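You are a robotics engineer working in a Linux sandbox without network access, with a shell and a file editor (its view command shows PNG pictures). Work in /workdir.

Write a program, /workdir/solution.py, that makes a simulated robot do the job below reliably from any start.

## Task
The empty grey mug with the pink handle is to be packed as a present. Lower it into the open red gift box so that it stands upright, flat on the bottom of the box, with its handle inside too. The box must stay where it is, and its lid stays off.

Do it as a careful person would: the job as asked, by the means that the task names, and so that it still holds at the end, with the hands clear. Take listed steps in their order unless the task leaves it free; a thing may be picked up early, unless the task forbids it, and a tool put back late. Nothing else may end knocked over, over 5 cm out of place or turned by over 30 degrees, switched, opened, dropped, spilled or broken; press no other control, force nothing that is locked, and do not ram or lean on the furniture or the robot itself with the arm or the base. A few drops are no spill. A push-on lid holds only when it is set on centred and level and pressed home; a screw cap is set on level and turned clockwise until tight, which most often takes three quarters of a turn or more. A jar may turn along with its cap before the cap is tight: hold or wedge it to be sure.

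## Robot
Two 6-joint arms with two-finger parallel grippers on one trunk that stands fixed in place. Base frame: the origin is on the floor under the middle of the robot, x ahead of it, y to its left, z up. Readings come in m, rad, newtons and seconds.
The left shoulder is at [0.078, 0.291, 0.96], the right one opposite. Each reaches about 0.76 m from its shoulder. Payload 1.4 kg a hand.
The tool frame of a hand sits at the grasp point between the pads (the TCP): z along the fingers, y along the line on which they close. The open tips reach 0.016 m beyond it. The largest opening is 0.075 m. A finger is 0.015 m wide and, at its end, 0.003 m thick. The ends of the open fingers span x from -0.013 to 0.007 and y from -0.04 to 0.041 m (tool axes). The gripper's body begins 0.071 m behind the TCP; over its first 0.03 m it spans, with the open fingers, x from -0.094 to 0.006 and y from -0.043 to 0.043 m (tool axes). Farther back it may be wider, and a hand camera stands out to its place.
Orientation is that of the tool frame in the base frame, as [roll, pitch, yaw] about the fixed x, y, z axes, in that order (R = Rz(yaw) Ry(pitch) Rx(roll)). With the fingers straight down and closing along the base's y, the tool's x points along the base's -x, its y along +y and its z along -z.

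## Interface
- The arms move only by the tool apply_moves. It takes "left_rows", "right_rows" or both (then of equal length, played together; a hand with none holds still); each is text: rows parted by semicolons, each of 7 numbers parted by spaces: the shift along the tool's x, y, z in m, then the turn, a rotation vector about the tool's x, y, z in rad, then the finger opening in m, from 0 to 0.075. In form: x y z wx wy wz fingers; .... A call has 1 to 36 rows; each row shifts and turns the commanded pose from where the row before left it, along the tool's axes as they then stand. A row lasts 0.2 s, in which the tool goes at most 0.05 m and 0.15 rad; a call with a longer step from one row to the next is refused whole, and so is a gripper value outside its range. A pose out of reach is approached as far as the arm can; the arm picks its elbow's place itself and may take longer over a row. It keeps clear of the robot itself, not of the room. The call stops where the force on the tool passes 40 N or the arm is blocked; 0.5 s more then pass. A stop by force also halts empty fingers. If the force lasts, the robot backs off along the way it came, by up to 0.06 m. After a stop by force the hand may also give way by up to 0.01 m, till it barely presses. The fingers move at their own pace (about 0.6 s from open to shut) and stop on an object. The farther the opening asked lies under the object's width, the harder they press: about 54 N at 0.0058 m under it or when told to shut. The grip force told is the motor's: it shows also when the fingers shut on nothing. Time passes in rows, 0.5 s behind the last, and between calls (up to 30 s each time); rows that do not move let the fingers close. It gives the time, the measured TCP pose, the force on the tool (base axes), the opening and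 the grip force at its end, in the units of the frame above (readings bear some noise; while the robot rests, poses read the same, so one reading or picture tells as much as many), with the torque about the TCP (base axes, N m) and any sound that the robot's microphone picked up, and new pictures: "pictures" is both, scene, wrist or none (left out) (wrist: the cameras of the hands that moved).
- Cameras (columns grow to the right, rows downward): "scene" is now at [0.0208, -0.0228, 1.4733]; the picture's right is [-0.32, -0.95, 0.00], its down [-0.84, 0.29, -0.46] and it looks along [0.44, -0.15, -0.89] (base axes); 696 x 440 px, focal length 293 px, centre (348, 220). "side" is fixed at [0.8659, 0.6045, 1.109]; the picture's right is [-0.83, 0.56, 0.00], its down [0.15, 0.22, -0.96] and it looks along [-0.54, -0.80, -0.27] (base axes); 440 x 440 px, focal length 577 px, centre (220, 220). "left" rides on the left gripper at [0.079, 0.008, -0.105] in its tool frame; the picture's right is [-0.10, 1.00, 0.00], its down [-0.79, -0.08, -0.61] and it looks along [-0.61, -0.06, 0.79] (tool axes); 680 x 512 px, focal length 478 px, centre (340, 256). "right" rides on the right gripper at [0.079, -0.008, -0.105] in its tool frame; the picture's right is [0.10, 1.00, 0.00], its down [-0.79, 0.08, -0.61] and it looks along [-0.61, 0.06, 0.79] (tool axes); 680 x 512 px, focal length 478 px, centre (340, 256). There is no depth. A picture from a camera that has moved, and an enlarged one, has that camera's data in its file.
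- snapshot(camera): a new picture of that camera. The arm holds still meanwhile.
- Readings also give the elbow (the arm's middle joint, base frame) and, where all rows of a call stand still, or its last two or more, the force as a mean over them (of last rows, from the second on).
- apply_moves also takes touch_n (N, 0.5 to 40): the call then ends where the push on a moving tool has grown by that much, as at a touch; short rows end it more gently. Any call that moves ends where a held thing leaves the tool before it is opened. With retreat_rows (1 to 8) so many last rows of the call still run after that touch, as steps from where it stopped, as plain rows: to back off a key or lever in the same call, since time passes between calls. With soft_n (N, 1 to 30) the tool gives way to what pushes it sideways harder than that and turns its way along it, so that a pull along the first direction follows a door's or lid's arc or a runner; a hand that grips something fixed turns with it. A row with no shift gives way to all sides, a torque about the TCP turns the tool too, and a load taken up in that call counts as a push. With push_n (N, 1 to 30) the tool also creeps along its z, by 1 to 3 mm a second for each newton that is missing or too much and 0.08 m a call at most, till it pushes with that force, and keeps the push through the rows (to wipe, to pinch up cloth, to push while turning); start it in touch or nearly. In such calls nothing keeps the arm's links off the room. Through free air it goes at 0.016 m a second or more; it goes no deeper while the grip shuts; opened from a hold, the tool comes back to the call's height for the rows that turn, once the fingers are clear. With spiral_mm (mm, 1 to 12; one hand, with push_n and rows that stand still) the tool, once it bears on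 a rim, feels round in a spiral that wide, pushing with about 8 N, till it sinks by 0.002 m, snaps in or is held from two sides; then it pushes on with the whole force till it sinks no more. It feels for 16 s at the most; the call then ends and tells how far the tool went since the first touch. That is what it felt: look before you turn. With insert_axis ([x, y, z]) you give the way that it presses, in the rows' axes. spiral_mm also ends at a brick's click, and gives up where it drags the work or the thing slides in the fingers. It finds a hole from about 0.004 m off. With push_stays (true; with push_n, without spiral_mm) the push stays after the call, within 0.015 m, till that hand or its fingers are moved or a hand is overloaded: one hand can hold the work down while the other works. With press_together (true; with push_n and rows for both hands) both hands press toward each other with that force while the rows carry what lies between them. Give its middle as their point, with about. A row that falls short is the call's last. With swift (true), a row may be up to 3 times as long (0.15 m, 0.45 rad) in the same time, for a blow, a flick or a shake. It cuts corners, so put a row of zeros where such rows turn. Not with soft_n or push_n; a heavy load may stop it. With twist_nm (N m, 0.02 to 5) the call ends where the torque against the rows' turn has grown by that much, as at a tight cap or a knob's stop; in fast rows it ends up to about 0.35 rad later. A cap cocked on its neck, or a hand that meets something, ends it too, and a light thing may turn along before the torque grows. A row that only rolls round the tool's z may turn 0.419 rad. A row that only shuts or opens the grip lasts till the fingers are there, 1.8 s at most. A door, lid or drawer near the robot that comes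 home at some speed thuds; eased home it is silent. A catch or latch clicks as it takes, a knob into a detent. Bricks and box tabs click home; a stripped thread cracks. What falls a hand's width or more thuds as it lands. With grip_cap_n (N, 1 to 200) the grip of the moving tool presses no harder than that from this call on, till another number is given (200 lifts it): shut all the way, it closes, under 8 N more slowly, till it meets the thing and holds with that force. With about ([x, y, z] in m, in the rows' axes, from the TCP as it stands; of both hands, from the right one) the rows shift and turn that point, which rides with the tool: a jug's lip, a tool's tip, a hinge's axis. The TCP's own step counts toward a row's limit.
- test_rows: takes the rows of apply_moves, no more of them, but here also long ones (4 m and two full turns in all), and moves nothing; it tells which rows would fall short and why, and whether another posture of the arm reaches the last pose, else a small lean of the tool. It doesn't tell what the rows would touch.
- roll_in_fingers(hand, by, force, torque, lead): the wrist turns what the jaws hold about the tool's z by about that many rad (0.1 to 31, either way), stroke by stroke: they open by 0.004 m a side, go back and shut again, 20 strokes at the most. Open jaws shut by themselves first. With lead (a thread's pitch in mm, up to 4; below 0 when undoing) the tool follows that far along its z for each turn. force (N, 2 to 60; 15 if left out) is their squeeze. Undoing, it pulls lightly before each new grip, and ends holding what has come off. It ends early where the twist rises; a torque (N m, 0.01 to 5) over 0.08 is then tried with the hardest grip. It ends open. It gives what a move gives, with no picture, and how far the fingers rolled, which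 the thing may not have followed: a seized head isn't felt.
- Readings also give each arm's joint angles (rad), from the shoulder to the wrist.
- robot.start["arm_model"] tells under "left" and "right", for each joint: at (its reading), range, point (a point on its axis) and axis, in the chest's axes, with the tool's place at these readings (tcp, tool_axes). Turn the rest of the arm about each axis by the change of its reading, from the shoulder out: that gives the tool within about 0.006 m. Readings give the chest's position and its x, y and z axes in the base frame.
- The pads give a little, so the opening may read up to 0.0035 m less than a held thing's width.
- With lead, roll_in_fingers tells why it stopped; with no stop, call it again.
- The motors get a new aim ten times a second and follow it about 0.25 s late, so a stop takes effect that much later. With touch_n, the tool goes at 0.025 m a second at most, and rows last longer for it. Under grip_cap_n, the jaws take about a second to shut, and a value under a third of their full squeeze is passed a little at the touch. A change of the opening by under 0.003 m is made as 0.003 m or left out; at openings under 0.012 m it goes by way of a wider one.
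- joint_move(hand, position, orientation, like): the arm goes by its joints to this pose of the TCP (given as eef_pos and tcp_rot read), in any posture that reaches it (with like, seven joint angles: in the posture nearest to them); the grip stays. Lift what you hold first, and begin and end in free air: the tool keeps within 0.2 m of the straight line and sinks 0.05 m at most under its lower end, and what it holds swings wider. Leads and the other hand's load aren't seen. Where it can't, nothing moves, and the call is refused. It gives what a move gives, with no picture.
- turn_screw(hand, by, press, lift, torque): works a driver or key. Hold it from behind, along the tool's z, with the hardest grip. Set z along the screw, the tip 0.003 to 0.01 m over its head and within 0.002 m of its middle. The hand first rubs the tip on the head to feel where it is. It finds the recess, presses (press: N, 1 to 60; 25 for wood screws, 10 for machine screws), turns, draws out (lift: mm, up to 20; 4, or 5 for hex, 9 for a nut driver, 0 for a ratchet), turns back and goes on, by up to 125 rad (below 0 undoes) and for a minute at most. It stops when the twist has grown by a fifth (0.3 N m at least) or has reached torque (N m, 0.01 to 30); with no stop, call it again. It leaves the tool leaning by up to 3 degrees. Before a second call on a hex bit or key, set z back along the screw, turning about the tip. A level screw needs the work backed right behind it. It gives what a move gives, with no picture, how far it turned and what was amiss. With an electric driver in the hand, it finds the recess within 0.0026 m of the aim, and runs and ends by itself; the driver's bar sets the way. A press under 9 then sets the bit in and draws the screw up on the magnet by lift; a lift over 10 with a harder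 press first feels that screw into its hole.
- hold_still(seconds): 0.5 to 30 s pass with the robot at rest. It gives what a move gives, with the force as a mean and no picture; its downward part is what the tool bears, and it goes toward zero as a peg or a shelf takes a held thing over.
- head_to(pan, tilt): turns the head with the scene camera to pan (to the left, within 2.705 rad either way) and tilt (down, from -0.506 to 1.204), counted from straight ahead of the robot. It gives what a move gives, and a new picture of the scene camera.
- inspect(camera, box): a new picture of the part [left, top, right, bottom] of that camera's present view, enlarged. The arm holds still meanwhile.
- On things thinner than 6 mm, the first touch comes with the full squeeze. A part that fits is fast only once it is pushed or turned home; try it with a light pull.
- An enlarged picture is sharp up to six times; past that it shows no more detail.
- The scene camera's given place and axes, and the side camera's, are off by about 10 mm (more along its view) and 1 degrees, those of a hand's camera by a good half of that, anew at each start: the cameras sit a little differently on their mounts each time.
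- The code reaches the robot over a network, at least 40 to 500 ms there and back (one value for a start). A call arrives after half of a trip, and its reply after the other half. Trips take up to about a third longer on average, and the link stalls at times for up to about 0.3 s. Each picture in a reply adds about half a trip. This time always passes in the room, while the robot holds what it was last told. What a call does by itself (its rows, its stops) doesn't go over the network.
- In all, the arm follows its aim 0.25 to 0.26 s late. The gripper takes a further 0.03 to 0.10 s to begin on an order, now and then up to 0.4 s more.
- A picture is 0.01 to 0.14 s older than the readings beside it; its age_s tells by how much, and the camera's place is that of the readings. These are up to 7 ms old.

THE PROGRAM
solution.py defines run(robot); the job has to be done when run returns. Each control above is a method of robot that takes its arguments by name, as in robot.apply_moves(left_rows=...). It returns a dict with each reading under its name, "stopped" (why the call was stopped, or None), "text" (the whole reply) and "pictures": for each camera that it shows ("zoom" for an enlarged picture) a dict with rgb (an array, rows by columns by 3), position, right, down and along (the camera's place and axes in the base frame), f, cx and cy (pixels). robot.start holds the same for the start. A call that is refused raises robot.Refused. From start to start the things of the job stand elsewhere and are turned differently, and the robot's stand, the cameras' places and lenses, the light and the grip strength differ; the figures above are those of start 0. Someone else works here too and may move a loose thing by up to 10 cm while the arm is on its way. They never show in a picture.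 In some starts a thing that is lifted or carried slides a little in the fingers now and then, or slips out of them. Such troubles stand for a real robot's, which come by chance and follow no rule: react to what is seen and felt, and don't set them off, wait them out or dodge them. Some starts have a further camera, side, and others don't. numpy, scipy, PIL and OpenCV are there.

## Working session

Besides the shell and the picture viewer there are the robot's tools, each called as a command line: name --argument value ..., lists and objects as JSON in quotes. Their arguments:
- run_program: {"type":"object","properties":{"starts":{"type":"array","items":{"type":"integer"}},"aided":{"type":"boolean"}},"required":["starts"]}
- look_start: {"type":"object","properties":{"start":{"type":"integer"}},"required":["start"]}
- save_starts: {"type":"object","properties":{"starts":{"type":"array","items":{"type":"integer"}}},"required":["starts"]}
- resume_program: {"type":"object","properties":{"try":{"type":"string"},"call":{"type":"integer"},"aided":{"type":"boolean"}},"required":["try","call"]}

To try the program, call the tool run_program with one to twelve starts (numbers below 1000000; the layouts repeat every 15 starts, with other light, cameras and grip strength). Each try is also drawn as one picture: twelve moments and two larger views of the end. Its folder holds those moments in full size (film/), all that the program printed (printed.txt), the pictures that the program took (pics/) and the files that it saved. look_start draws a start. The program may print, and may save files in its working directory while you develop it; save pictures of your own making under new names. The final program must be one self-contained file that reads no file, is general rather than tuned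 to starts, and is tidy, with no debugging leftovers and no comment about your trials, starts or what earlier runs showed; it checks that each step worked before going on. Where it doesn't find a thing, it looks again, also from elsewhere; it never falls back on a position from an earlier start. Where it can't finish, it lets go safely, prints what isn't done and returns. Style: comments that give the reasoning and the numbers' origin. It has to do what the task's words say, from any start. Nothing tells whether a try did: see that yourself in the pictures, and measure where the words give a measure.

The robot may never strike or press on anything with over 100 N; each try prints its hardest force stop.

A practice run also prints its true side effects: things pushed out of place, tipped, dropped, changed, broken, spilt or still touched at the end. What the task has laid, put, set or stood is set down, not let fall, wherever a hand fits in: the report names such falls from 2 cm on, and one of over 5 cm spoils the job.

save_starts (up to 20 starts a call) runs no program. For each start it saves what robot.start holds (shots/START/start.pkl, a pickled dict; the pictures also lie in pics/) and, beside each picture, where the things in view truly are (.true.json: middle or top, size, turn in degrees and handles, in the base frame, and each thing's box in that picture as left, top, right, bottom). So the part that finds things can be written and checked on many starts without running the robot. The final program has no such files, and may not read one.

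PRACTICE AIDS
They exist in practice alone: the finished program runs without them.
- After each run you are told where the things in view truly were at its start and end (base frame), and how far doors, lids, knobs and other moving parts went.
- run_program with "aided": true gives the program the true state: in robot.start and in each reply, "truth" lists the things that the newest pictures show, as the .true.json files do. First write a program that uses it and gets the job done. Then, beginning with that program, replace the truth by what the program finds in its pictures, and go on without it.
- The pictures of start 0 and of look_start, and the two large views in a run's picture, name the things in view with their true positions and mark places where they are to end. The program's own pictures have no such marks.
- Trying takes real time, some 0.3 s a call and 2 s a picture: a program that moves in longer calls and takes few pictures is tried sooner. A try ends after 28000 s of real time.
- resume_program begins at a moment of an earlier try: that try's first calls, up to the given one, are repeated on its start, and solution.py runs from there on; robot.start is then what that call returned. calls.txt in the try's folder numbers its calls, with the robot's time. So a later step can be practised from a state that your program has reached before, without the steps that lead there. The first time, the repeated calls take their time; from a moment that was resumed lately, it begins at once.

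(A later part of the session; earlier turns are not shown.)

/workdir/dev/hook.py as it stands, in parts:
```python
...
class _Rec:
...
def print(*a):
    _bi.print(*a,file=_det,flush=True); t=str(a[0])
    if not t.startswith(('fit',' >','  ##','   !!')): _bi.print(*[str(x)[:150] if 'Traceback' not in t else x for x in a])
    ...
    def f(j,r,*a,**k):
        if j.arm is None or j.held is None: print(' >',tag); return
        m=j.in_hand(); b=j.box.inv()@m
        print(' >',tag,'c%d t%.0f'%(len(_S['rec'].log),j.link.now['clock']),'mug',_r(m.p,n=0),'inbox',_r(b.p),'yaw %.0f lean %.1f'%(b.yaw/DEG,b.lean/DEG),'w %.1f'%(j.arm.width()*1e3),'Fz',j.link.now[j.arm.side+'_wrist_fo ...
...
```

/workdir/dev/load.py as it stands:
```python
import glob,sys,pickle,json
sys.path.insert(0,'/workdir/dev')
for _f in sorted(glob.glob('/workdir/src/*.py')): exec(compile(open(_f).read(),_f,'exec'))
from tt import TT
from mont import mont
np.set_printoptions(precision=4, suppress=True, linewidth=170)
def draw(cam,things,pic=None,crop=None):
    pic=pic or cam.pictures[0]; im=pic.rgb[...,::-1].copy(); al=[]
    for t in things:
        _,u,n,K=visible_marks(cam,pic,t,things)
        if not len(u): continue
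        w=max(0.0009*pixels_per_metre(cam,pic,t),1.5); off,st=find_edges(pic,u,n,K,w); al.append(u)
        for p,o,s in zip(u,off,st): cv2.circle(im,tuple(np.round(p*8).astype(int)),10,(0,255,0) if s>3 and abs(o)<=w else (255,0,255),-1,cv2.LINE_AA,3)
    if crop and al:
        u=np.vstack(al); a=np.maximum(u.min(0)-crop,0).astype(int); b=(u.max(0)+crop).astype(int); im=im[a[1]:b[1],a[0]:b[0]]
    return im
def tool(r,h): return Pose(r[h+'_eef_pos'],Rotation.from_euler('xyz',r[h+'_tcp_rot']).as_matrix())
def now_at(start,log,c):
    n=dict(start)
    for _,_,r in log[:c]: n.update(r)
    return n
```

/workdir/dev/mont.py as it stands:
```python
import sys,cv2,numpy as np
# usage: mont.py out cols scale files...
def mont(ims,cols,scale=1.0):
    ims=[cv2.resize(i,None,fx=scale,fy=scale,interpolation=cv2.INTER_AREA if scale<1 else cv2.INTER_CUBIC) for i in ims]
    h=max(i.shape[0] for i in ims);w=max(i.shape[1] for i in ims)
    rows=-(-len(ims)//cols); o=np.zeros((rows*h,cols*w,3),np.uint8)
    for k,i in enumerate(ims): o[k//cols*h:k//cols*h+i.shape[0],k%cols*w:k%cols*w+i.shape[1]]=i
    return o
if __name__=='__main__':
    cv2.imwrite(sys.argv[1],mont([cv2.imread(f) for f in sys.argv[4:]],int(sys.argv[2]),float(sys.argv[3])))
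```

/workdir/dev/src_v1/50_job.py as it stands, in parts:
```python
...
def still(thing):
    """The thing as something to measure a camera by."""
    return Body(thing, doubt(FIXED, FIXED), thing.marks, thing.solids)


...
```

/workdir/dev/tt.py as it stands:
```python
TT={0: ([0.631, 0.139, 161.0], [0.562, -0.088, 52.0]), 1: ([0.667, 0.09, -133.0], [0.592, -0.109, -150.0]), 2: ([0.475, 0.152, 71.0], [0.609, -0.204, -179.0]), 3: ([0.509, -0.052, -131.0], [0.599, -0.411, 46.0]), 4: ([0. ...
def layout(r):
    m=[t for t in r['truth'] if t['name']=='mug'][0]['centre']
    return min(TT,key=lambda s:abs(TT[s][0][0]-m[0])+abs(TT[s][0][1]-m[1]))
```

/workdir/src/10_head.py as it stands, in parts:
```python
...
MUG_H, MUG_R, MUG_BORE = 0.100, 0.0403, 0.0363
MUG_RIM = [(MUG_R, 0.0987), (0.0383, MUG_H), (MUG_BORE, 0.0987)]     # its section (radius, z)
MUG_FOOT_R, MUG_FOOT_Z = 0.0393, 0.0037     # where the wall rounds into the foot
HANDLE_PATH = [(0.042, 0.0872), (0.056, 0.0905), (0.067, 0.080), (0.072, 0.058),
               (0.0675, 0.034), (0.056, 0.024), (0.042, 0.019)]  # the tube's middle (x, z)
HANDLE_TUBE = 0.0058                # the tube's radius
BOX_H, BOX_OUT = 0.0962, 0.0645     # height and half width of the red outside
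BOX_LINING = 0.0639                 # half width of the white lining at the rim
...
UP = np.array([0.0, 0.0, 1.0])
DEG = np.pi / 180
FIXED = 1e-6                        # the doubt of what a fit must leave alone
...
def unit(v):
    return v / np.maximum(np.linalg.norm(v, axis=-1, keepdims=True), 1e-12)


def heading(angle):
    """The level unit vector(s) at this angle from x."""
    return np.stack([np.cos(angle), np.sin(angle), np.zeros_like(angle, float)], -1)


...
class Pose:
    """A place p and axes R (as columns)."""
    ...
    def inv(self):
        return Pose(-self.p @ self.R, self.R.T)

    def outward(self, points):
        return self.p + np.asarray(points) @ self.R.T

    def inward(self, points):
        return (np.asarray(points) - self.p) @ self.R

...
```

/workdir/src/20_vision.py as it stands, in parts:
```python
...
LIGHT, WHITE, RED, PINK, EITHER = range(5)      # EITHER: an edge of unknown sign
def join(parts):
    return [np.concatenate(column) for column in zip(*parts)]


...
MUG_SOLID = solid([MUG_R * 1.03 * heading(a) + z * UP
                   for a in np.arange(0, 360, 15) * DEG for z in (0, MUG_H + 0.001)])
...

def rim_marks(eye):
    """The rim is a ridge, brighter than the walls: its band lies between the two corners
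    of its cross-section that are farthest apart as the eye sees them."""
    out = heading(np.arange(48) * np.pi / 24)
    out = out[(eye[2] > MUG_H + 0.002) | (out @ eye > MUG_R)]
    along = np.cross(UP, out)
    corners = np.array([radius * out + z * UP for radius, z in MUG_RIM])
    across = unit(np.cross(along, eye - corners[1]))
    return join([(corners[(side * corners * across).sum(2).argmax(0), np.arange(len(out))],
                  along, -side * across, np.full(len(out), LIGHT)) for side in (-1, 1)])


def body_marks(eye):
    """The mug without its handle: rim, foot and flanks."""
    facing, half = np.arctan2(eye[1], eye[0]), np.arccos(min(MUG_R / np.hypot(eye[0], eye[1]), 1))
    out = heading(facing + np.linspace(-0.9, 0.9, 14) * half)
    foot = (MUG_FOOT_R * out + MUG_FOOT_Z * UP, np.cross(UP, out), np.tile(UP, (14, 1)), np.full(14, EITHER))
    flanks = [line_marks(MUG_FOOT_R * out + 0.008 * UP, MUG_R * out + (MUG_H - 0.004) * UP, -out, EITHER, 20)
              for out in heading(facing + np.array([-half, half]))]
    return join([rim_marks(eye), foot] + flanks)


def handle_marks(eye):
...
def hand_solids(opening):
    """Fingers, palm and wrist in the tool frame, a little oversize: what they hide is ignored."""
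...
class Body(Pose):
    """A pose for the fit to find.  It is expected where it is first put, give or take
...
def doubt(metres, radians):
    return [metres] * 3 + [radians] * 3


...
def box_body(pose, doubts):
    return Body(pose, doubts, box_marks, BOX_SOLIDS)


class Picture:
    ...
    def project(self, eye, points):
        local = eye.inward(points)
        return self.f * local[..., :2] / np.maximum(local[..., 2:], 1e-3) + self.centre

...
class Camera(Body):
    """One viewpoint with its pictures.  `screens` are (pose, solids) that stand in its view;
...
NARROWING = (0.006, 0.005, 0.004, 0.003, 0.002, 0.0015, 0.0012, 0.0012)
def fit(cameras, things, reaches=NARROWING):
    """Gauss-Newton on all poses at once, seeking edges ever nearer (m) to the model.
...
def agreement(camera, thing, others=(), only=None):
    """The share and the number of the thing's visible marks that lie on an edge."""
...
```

View /tmp/a.png

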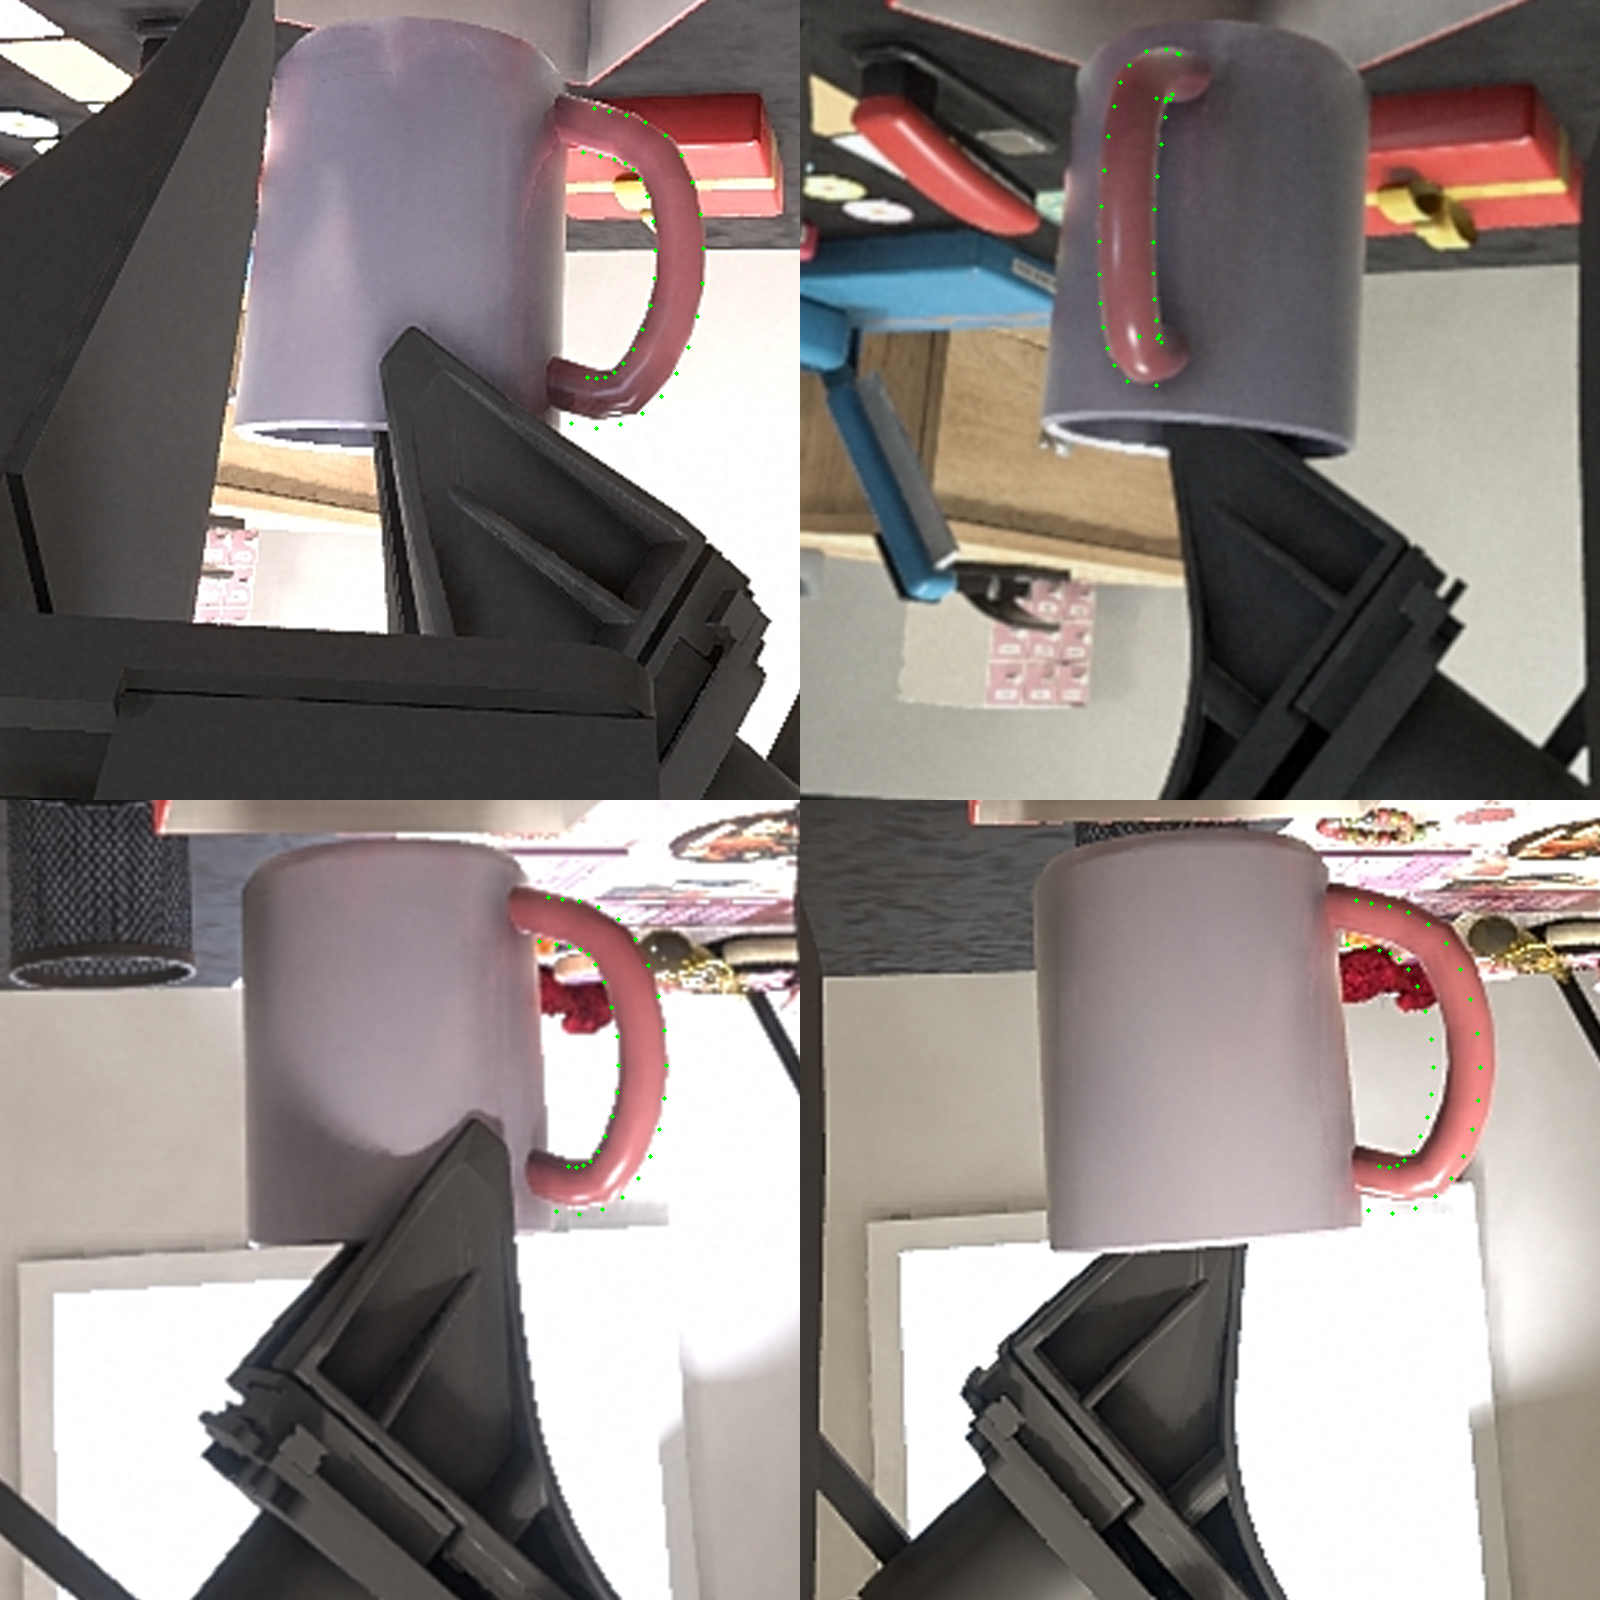

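```bash
cd /workdir; cat > dev/h2.py <<'E'
exec(open('dev/load.py').read())
if len(sys.argv)>1: exec(sys.argv[1])
ims=[]
for run,k in (('runs/007_start0',1),('runs/007_start0',3),('runs/008_start2',1),('runs/008_start2',3),('runs/008_start5',1),('runs/008_start5',3)):
    start,log=pickle.load(open(run+'/log.pkl','rb')); fits=pickle.load(open(run+'/fits.pkl','rb'))
    who,c,cams,things=[f for f in fits if f[0]=='watch' and len(f[2])==2][k]
    (h,d),=log[c-1][2]['pictures'].items(); pic=Picture(d)
    mounts={h:Pose(*f[2][0][:2]) for h,f in zip(('left','right'),fits[:2])}
    mug=Body(Pose(*things[1][:2]),doubt(.003,2*DEG),body_marks,[MUG_SOLID]); box=still(box_body(Pose(*things[0][:2]),doubt(1,1)))
    cam=Camera(Pose(*cams[1][:2]),doubt(FIXED,FIXED),[pic],own=(mounts[h].inv(),hand_solids(.075)))
    fit([cam],[mug,box],NARROWING[3:]); print(agreement(cam,mug,[box]),(mug.p-mug.expected.p)*1e3)
    xs,zs=np.meshgrid(np.arange(-.045,.085,.00022),np.arange(.11,-.01,-.00022))
    u=pic.project(cam,mug.outward(np.stack([xs,0*xs,zs],-1))).astype(np.float32)
    im=cv2.remap(pic.rgb[...,::-1].copy(),u,None,cv2.INTER_CUBIC)
    P=lambda x,z:(int((x+.045)/.00022),int((.11-z)/.00022))
    for x in np.arange(.04,.085,.01):
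        for z in np.arange(0,.101,.01): cv2.circle(im,P(x,z),1,(255,255,0),-1)
    e=mug.inward(cam.p)
    for pts,col in ((handle_marks(e)[0],(0,255,0)),(body_marks(e)[0],(0,255,255))):
      for p in pts:
        q=p+(e-p)*(p[1]/(p[1]-e[1])); cv2.circle(im,P(q[0],q[2]),2,col,-1)
    ims.append(im)
cv2.imwrite('/tmp/a.png',np.vstack([np.hstack(ims[0::2]),np.hstack(ims[1::2])]))
E
python3 dev/h2.py
```

```text
(np.float64(0.6), 42) [-0.1885 -2.4135  0.7757]
(np.float64(0.4576271186440678), 54) [-0.1106 -0.7359  2.2734]
(np.float64(0.52), 78) [ 0.0918 -0.7452  1.208 ]
(np.float64(0.5925925925925926), 80) [ 0.1711 -0.4091  0.4492]
(np.float64(0.78), 78) [-1.9206  6.3271  1.6578]
(np.float64(0.6917293233082706), 92) [-1.5227  4.1215  1.3303]
```

View /tmp/a.png

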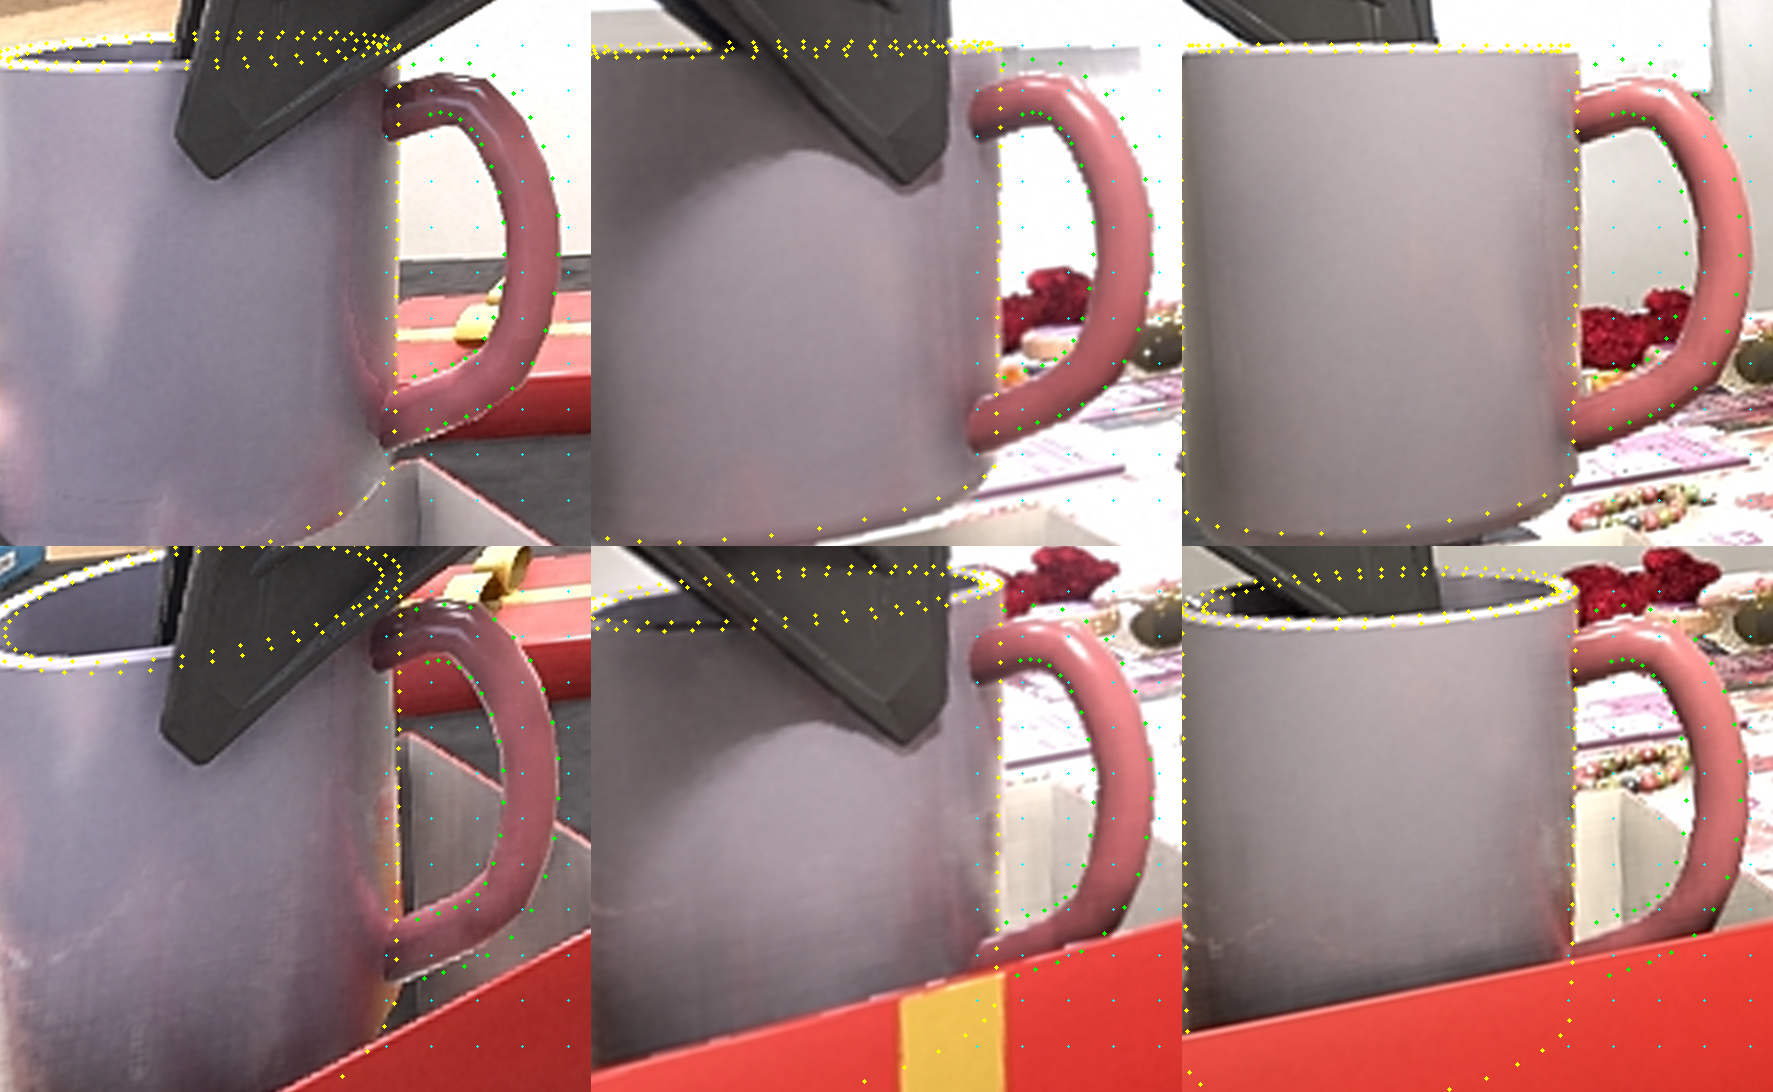

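```bash
cd /workdir; python3 - <<'E'
p='src/20_vision.py'; s=open(p).read()
a=s.index('def rim_marks(eye):'); b=s.index('def body_marks(eye):')
s=s[:a]+'''def rim_marks(eye):
    """The rim is a ridge, brighter than the walls: its band lies between the two corners
    of its section that are farthest apart as the eye sees them."""
    out = heading(np.arange(48) * np.pi / 24)
    edge_on = eye[2] - MUG_H < 0.04 * np.hypot(eye[0], eye[1])
    if edge_on:                         # only the near half shows, its crest against the room
        out = out[out @ eye > MUG_R]
    along = np.cross(UP, out)
    corners = np.array([radius * out + z * UP for radius, z in MUG_RIM])
    across = unit(np.cross(eye - corners[1], along))
    return join([(corners[(side * corners * across).sum(2).argmax(0), np.arange(len(out))], along,
                  -side * across, np.full(len(out), EITHER if edge_on and side > 0 else LIGHT))
                 for side in (-1, 1)])


'''+s[b:]
open(p,'w').write(s)
p='src/10_head.py'; s=open(p).read()
a=s.index('HANDLE_PATH ='); b=s.index('BOX_H, BOX_OUT')
s=s[:a]+'''HANDLE_PATH = [(0.042, 0.0855), (0.055, 0.0878), (0.0665, 0.0775), (0.0725, 0.056),
               (0.068, 0.0335), (0.056, 0.023), (0.042, 0.018)]  # the tube's middle (x, z)
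HANDLE_TUBE = 0.0056                # the tube's radius
'''+s[b:]
open(p,'w').write(s)
E
python3 dev/h2.py
```

```text
(np.float64(0.6), 42) [-0.1885 -2.4135  0.7757]
(np.float64(0.4576271186440678), 54) [-0.1106 -0.7359  2.2734]
(np.float64(0.7448979591836735), 73) [-0.0678 -0.3435  0.4928]
(np.float64(0.5925925925925926), 80) [ 0.1711 -0.4091  0.4492]
(np.float64(0.78), 78) [-1.7913  4.3656  0.2685]
(np.float64(0.6917293233082706), 92) [-1.5227  4.1215  1.3303]
```

View /tmp/a.png

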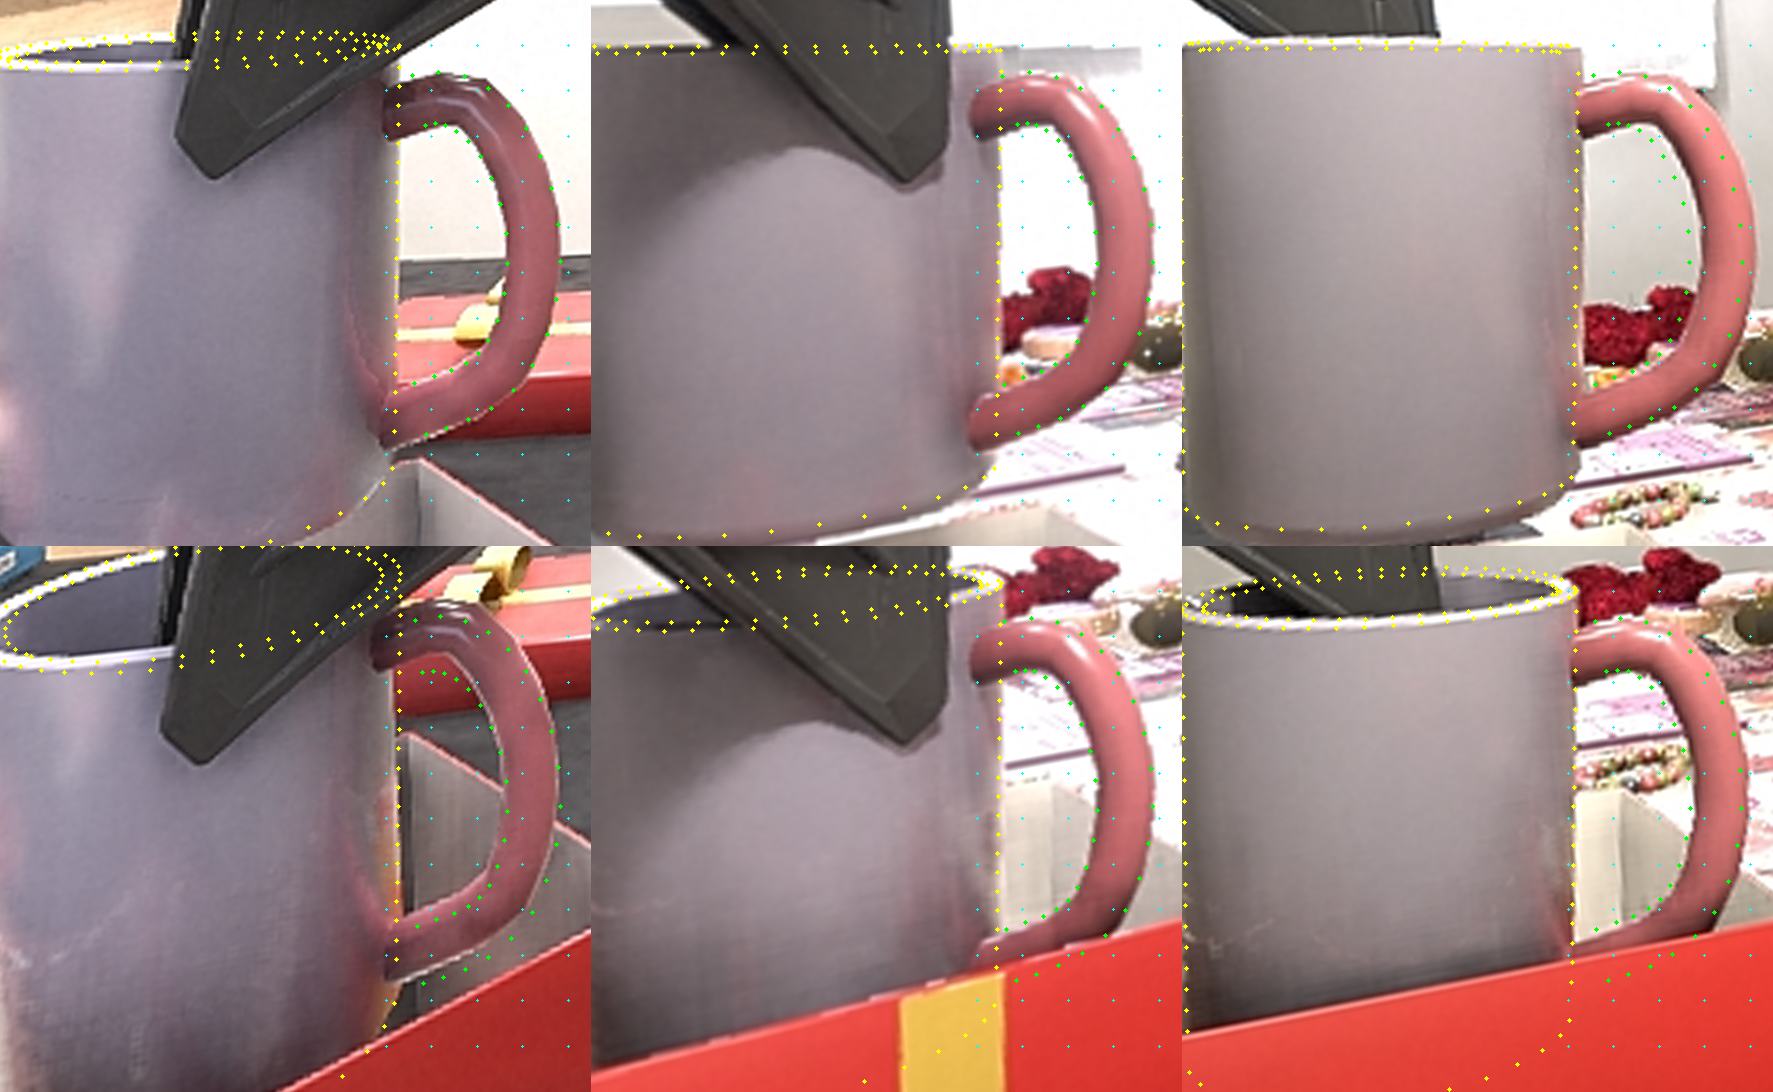

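```bash
cd /workdir; cat > dev/h3.py <<'E'
exec(open('dev/load.py').read())
ims=[]
for run,k in (('runs/007_start0',3),('runs/008_start2',4),('runs/008_start1',4)):
    start,log=pickle.load(open(run+'/log.pkl','rb')); fits=pickle.load(open(run+'/fits.pkl','rb'))
    who,c,cams,things=[f for f in fits if f[0]=='watch' and len(f[2])==2][k]
    (h,d),=log[c-1][2]['pictures'].items(); pic=Picture(d); o='left' if h=='right' else 'right'
    mounts={h:Pose(*f[2][0][:2]) for h,f in zip(('left','right'),fits[:2])}
    # held: from the last locate_hand
    f=[f for f in fits if f[0]=='locate_hand'][-1]; err=tool(now_at(start,log,f[1]),o).inv()@Pose(*f[2][0][:2])@mounts[o].inv()
    cg=[i for i,(n,kw,r) in enumerate(log) if i>f[1] and n=='apply_moves' and r[o+'_grip_width']<.016][0]
    held=(tool(now_at(start,log,cg+1),o)@err).inv()@Pose(*f[3][0][:2])
    T=Pose(*things[1][:2])@held.inv(); cam=Pose(*cams[1][:2]); print(mounts[o].p)
    xs,zs=np.meshgrid(np.arange(-.12,.12,.0004),np.arange(-.28,.04,.0004))
    u=pic.project(cam,T.outward(np.stack([xs,0*xs,zs],-1))).astype(np.float32)
    im=cv2.remap(pic.rgb[...,::-1].copy(),u,None,cv2.INTER_CUBIC)
    P=lambda x,z:(int((x+.12)/.0004),int((z+.28)/.0004))
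    for x in np.arange(-.12,.12,.02):
        for z in np.arange(-.28,.04,.02): cv2.circle(im,P(x,z),3 if abs(x)<1e-6 or abs(z)<1e-6 else 1,(255,255,0),-1)
    cv2.circle(im,P(mounts[o].p[0],mounts[o].p[2]),4,(0,0,255),-1)
    ims.append(im)
cv2.imwrite('/tmp/a.png',np.hstack(ims))
E
python3 dev/h3.py
```

```text
[ 0.0752  0.0091 -0.0957]
[ 0.0815 -0.0083 -0.1079]
[ 0.0778  0.0094 -0.0947]
```

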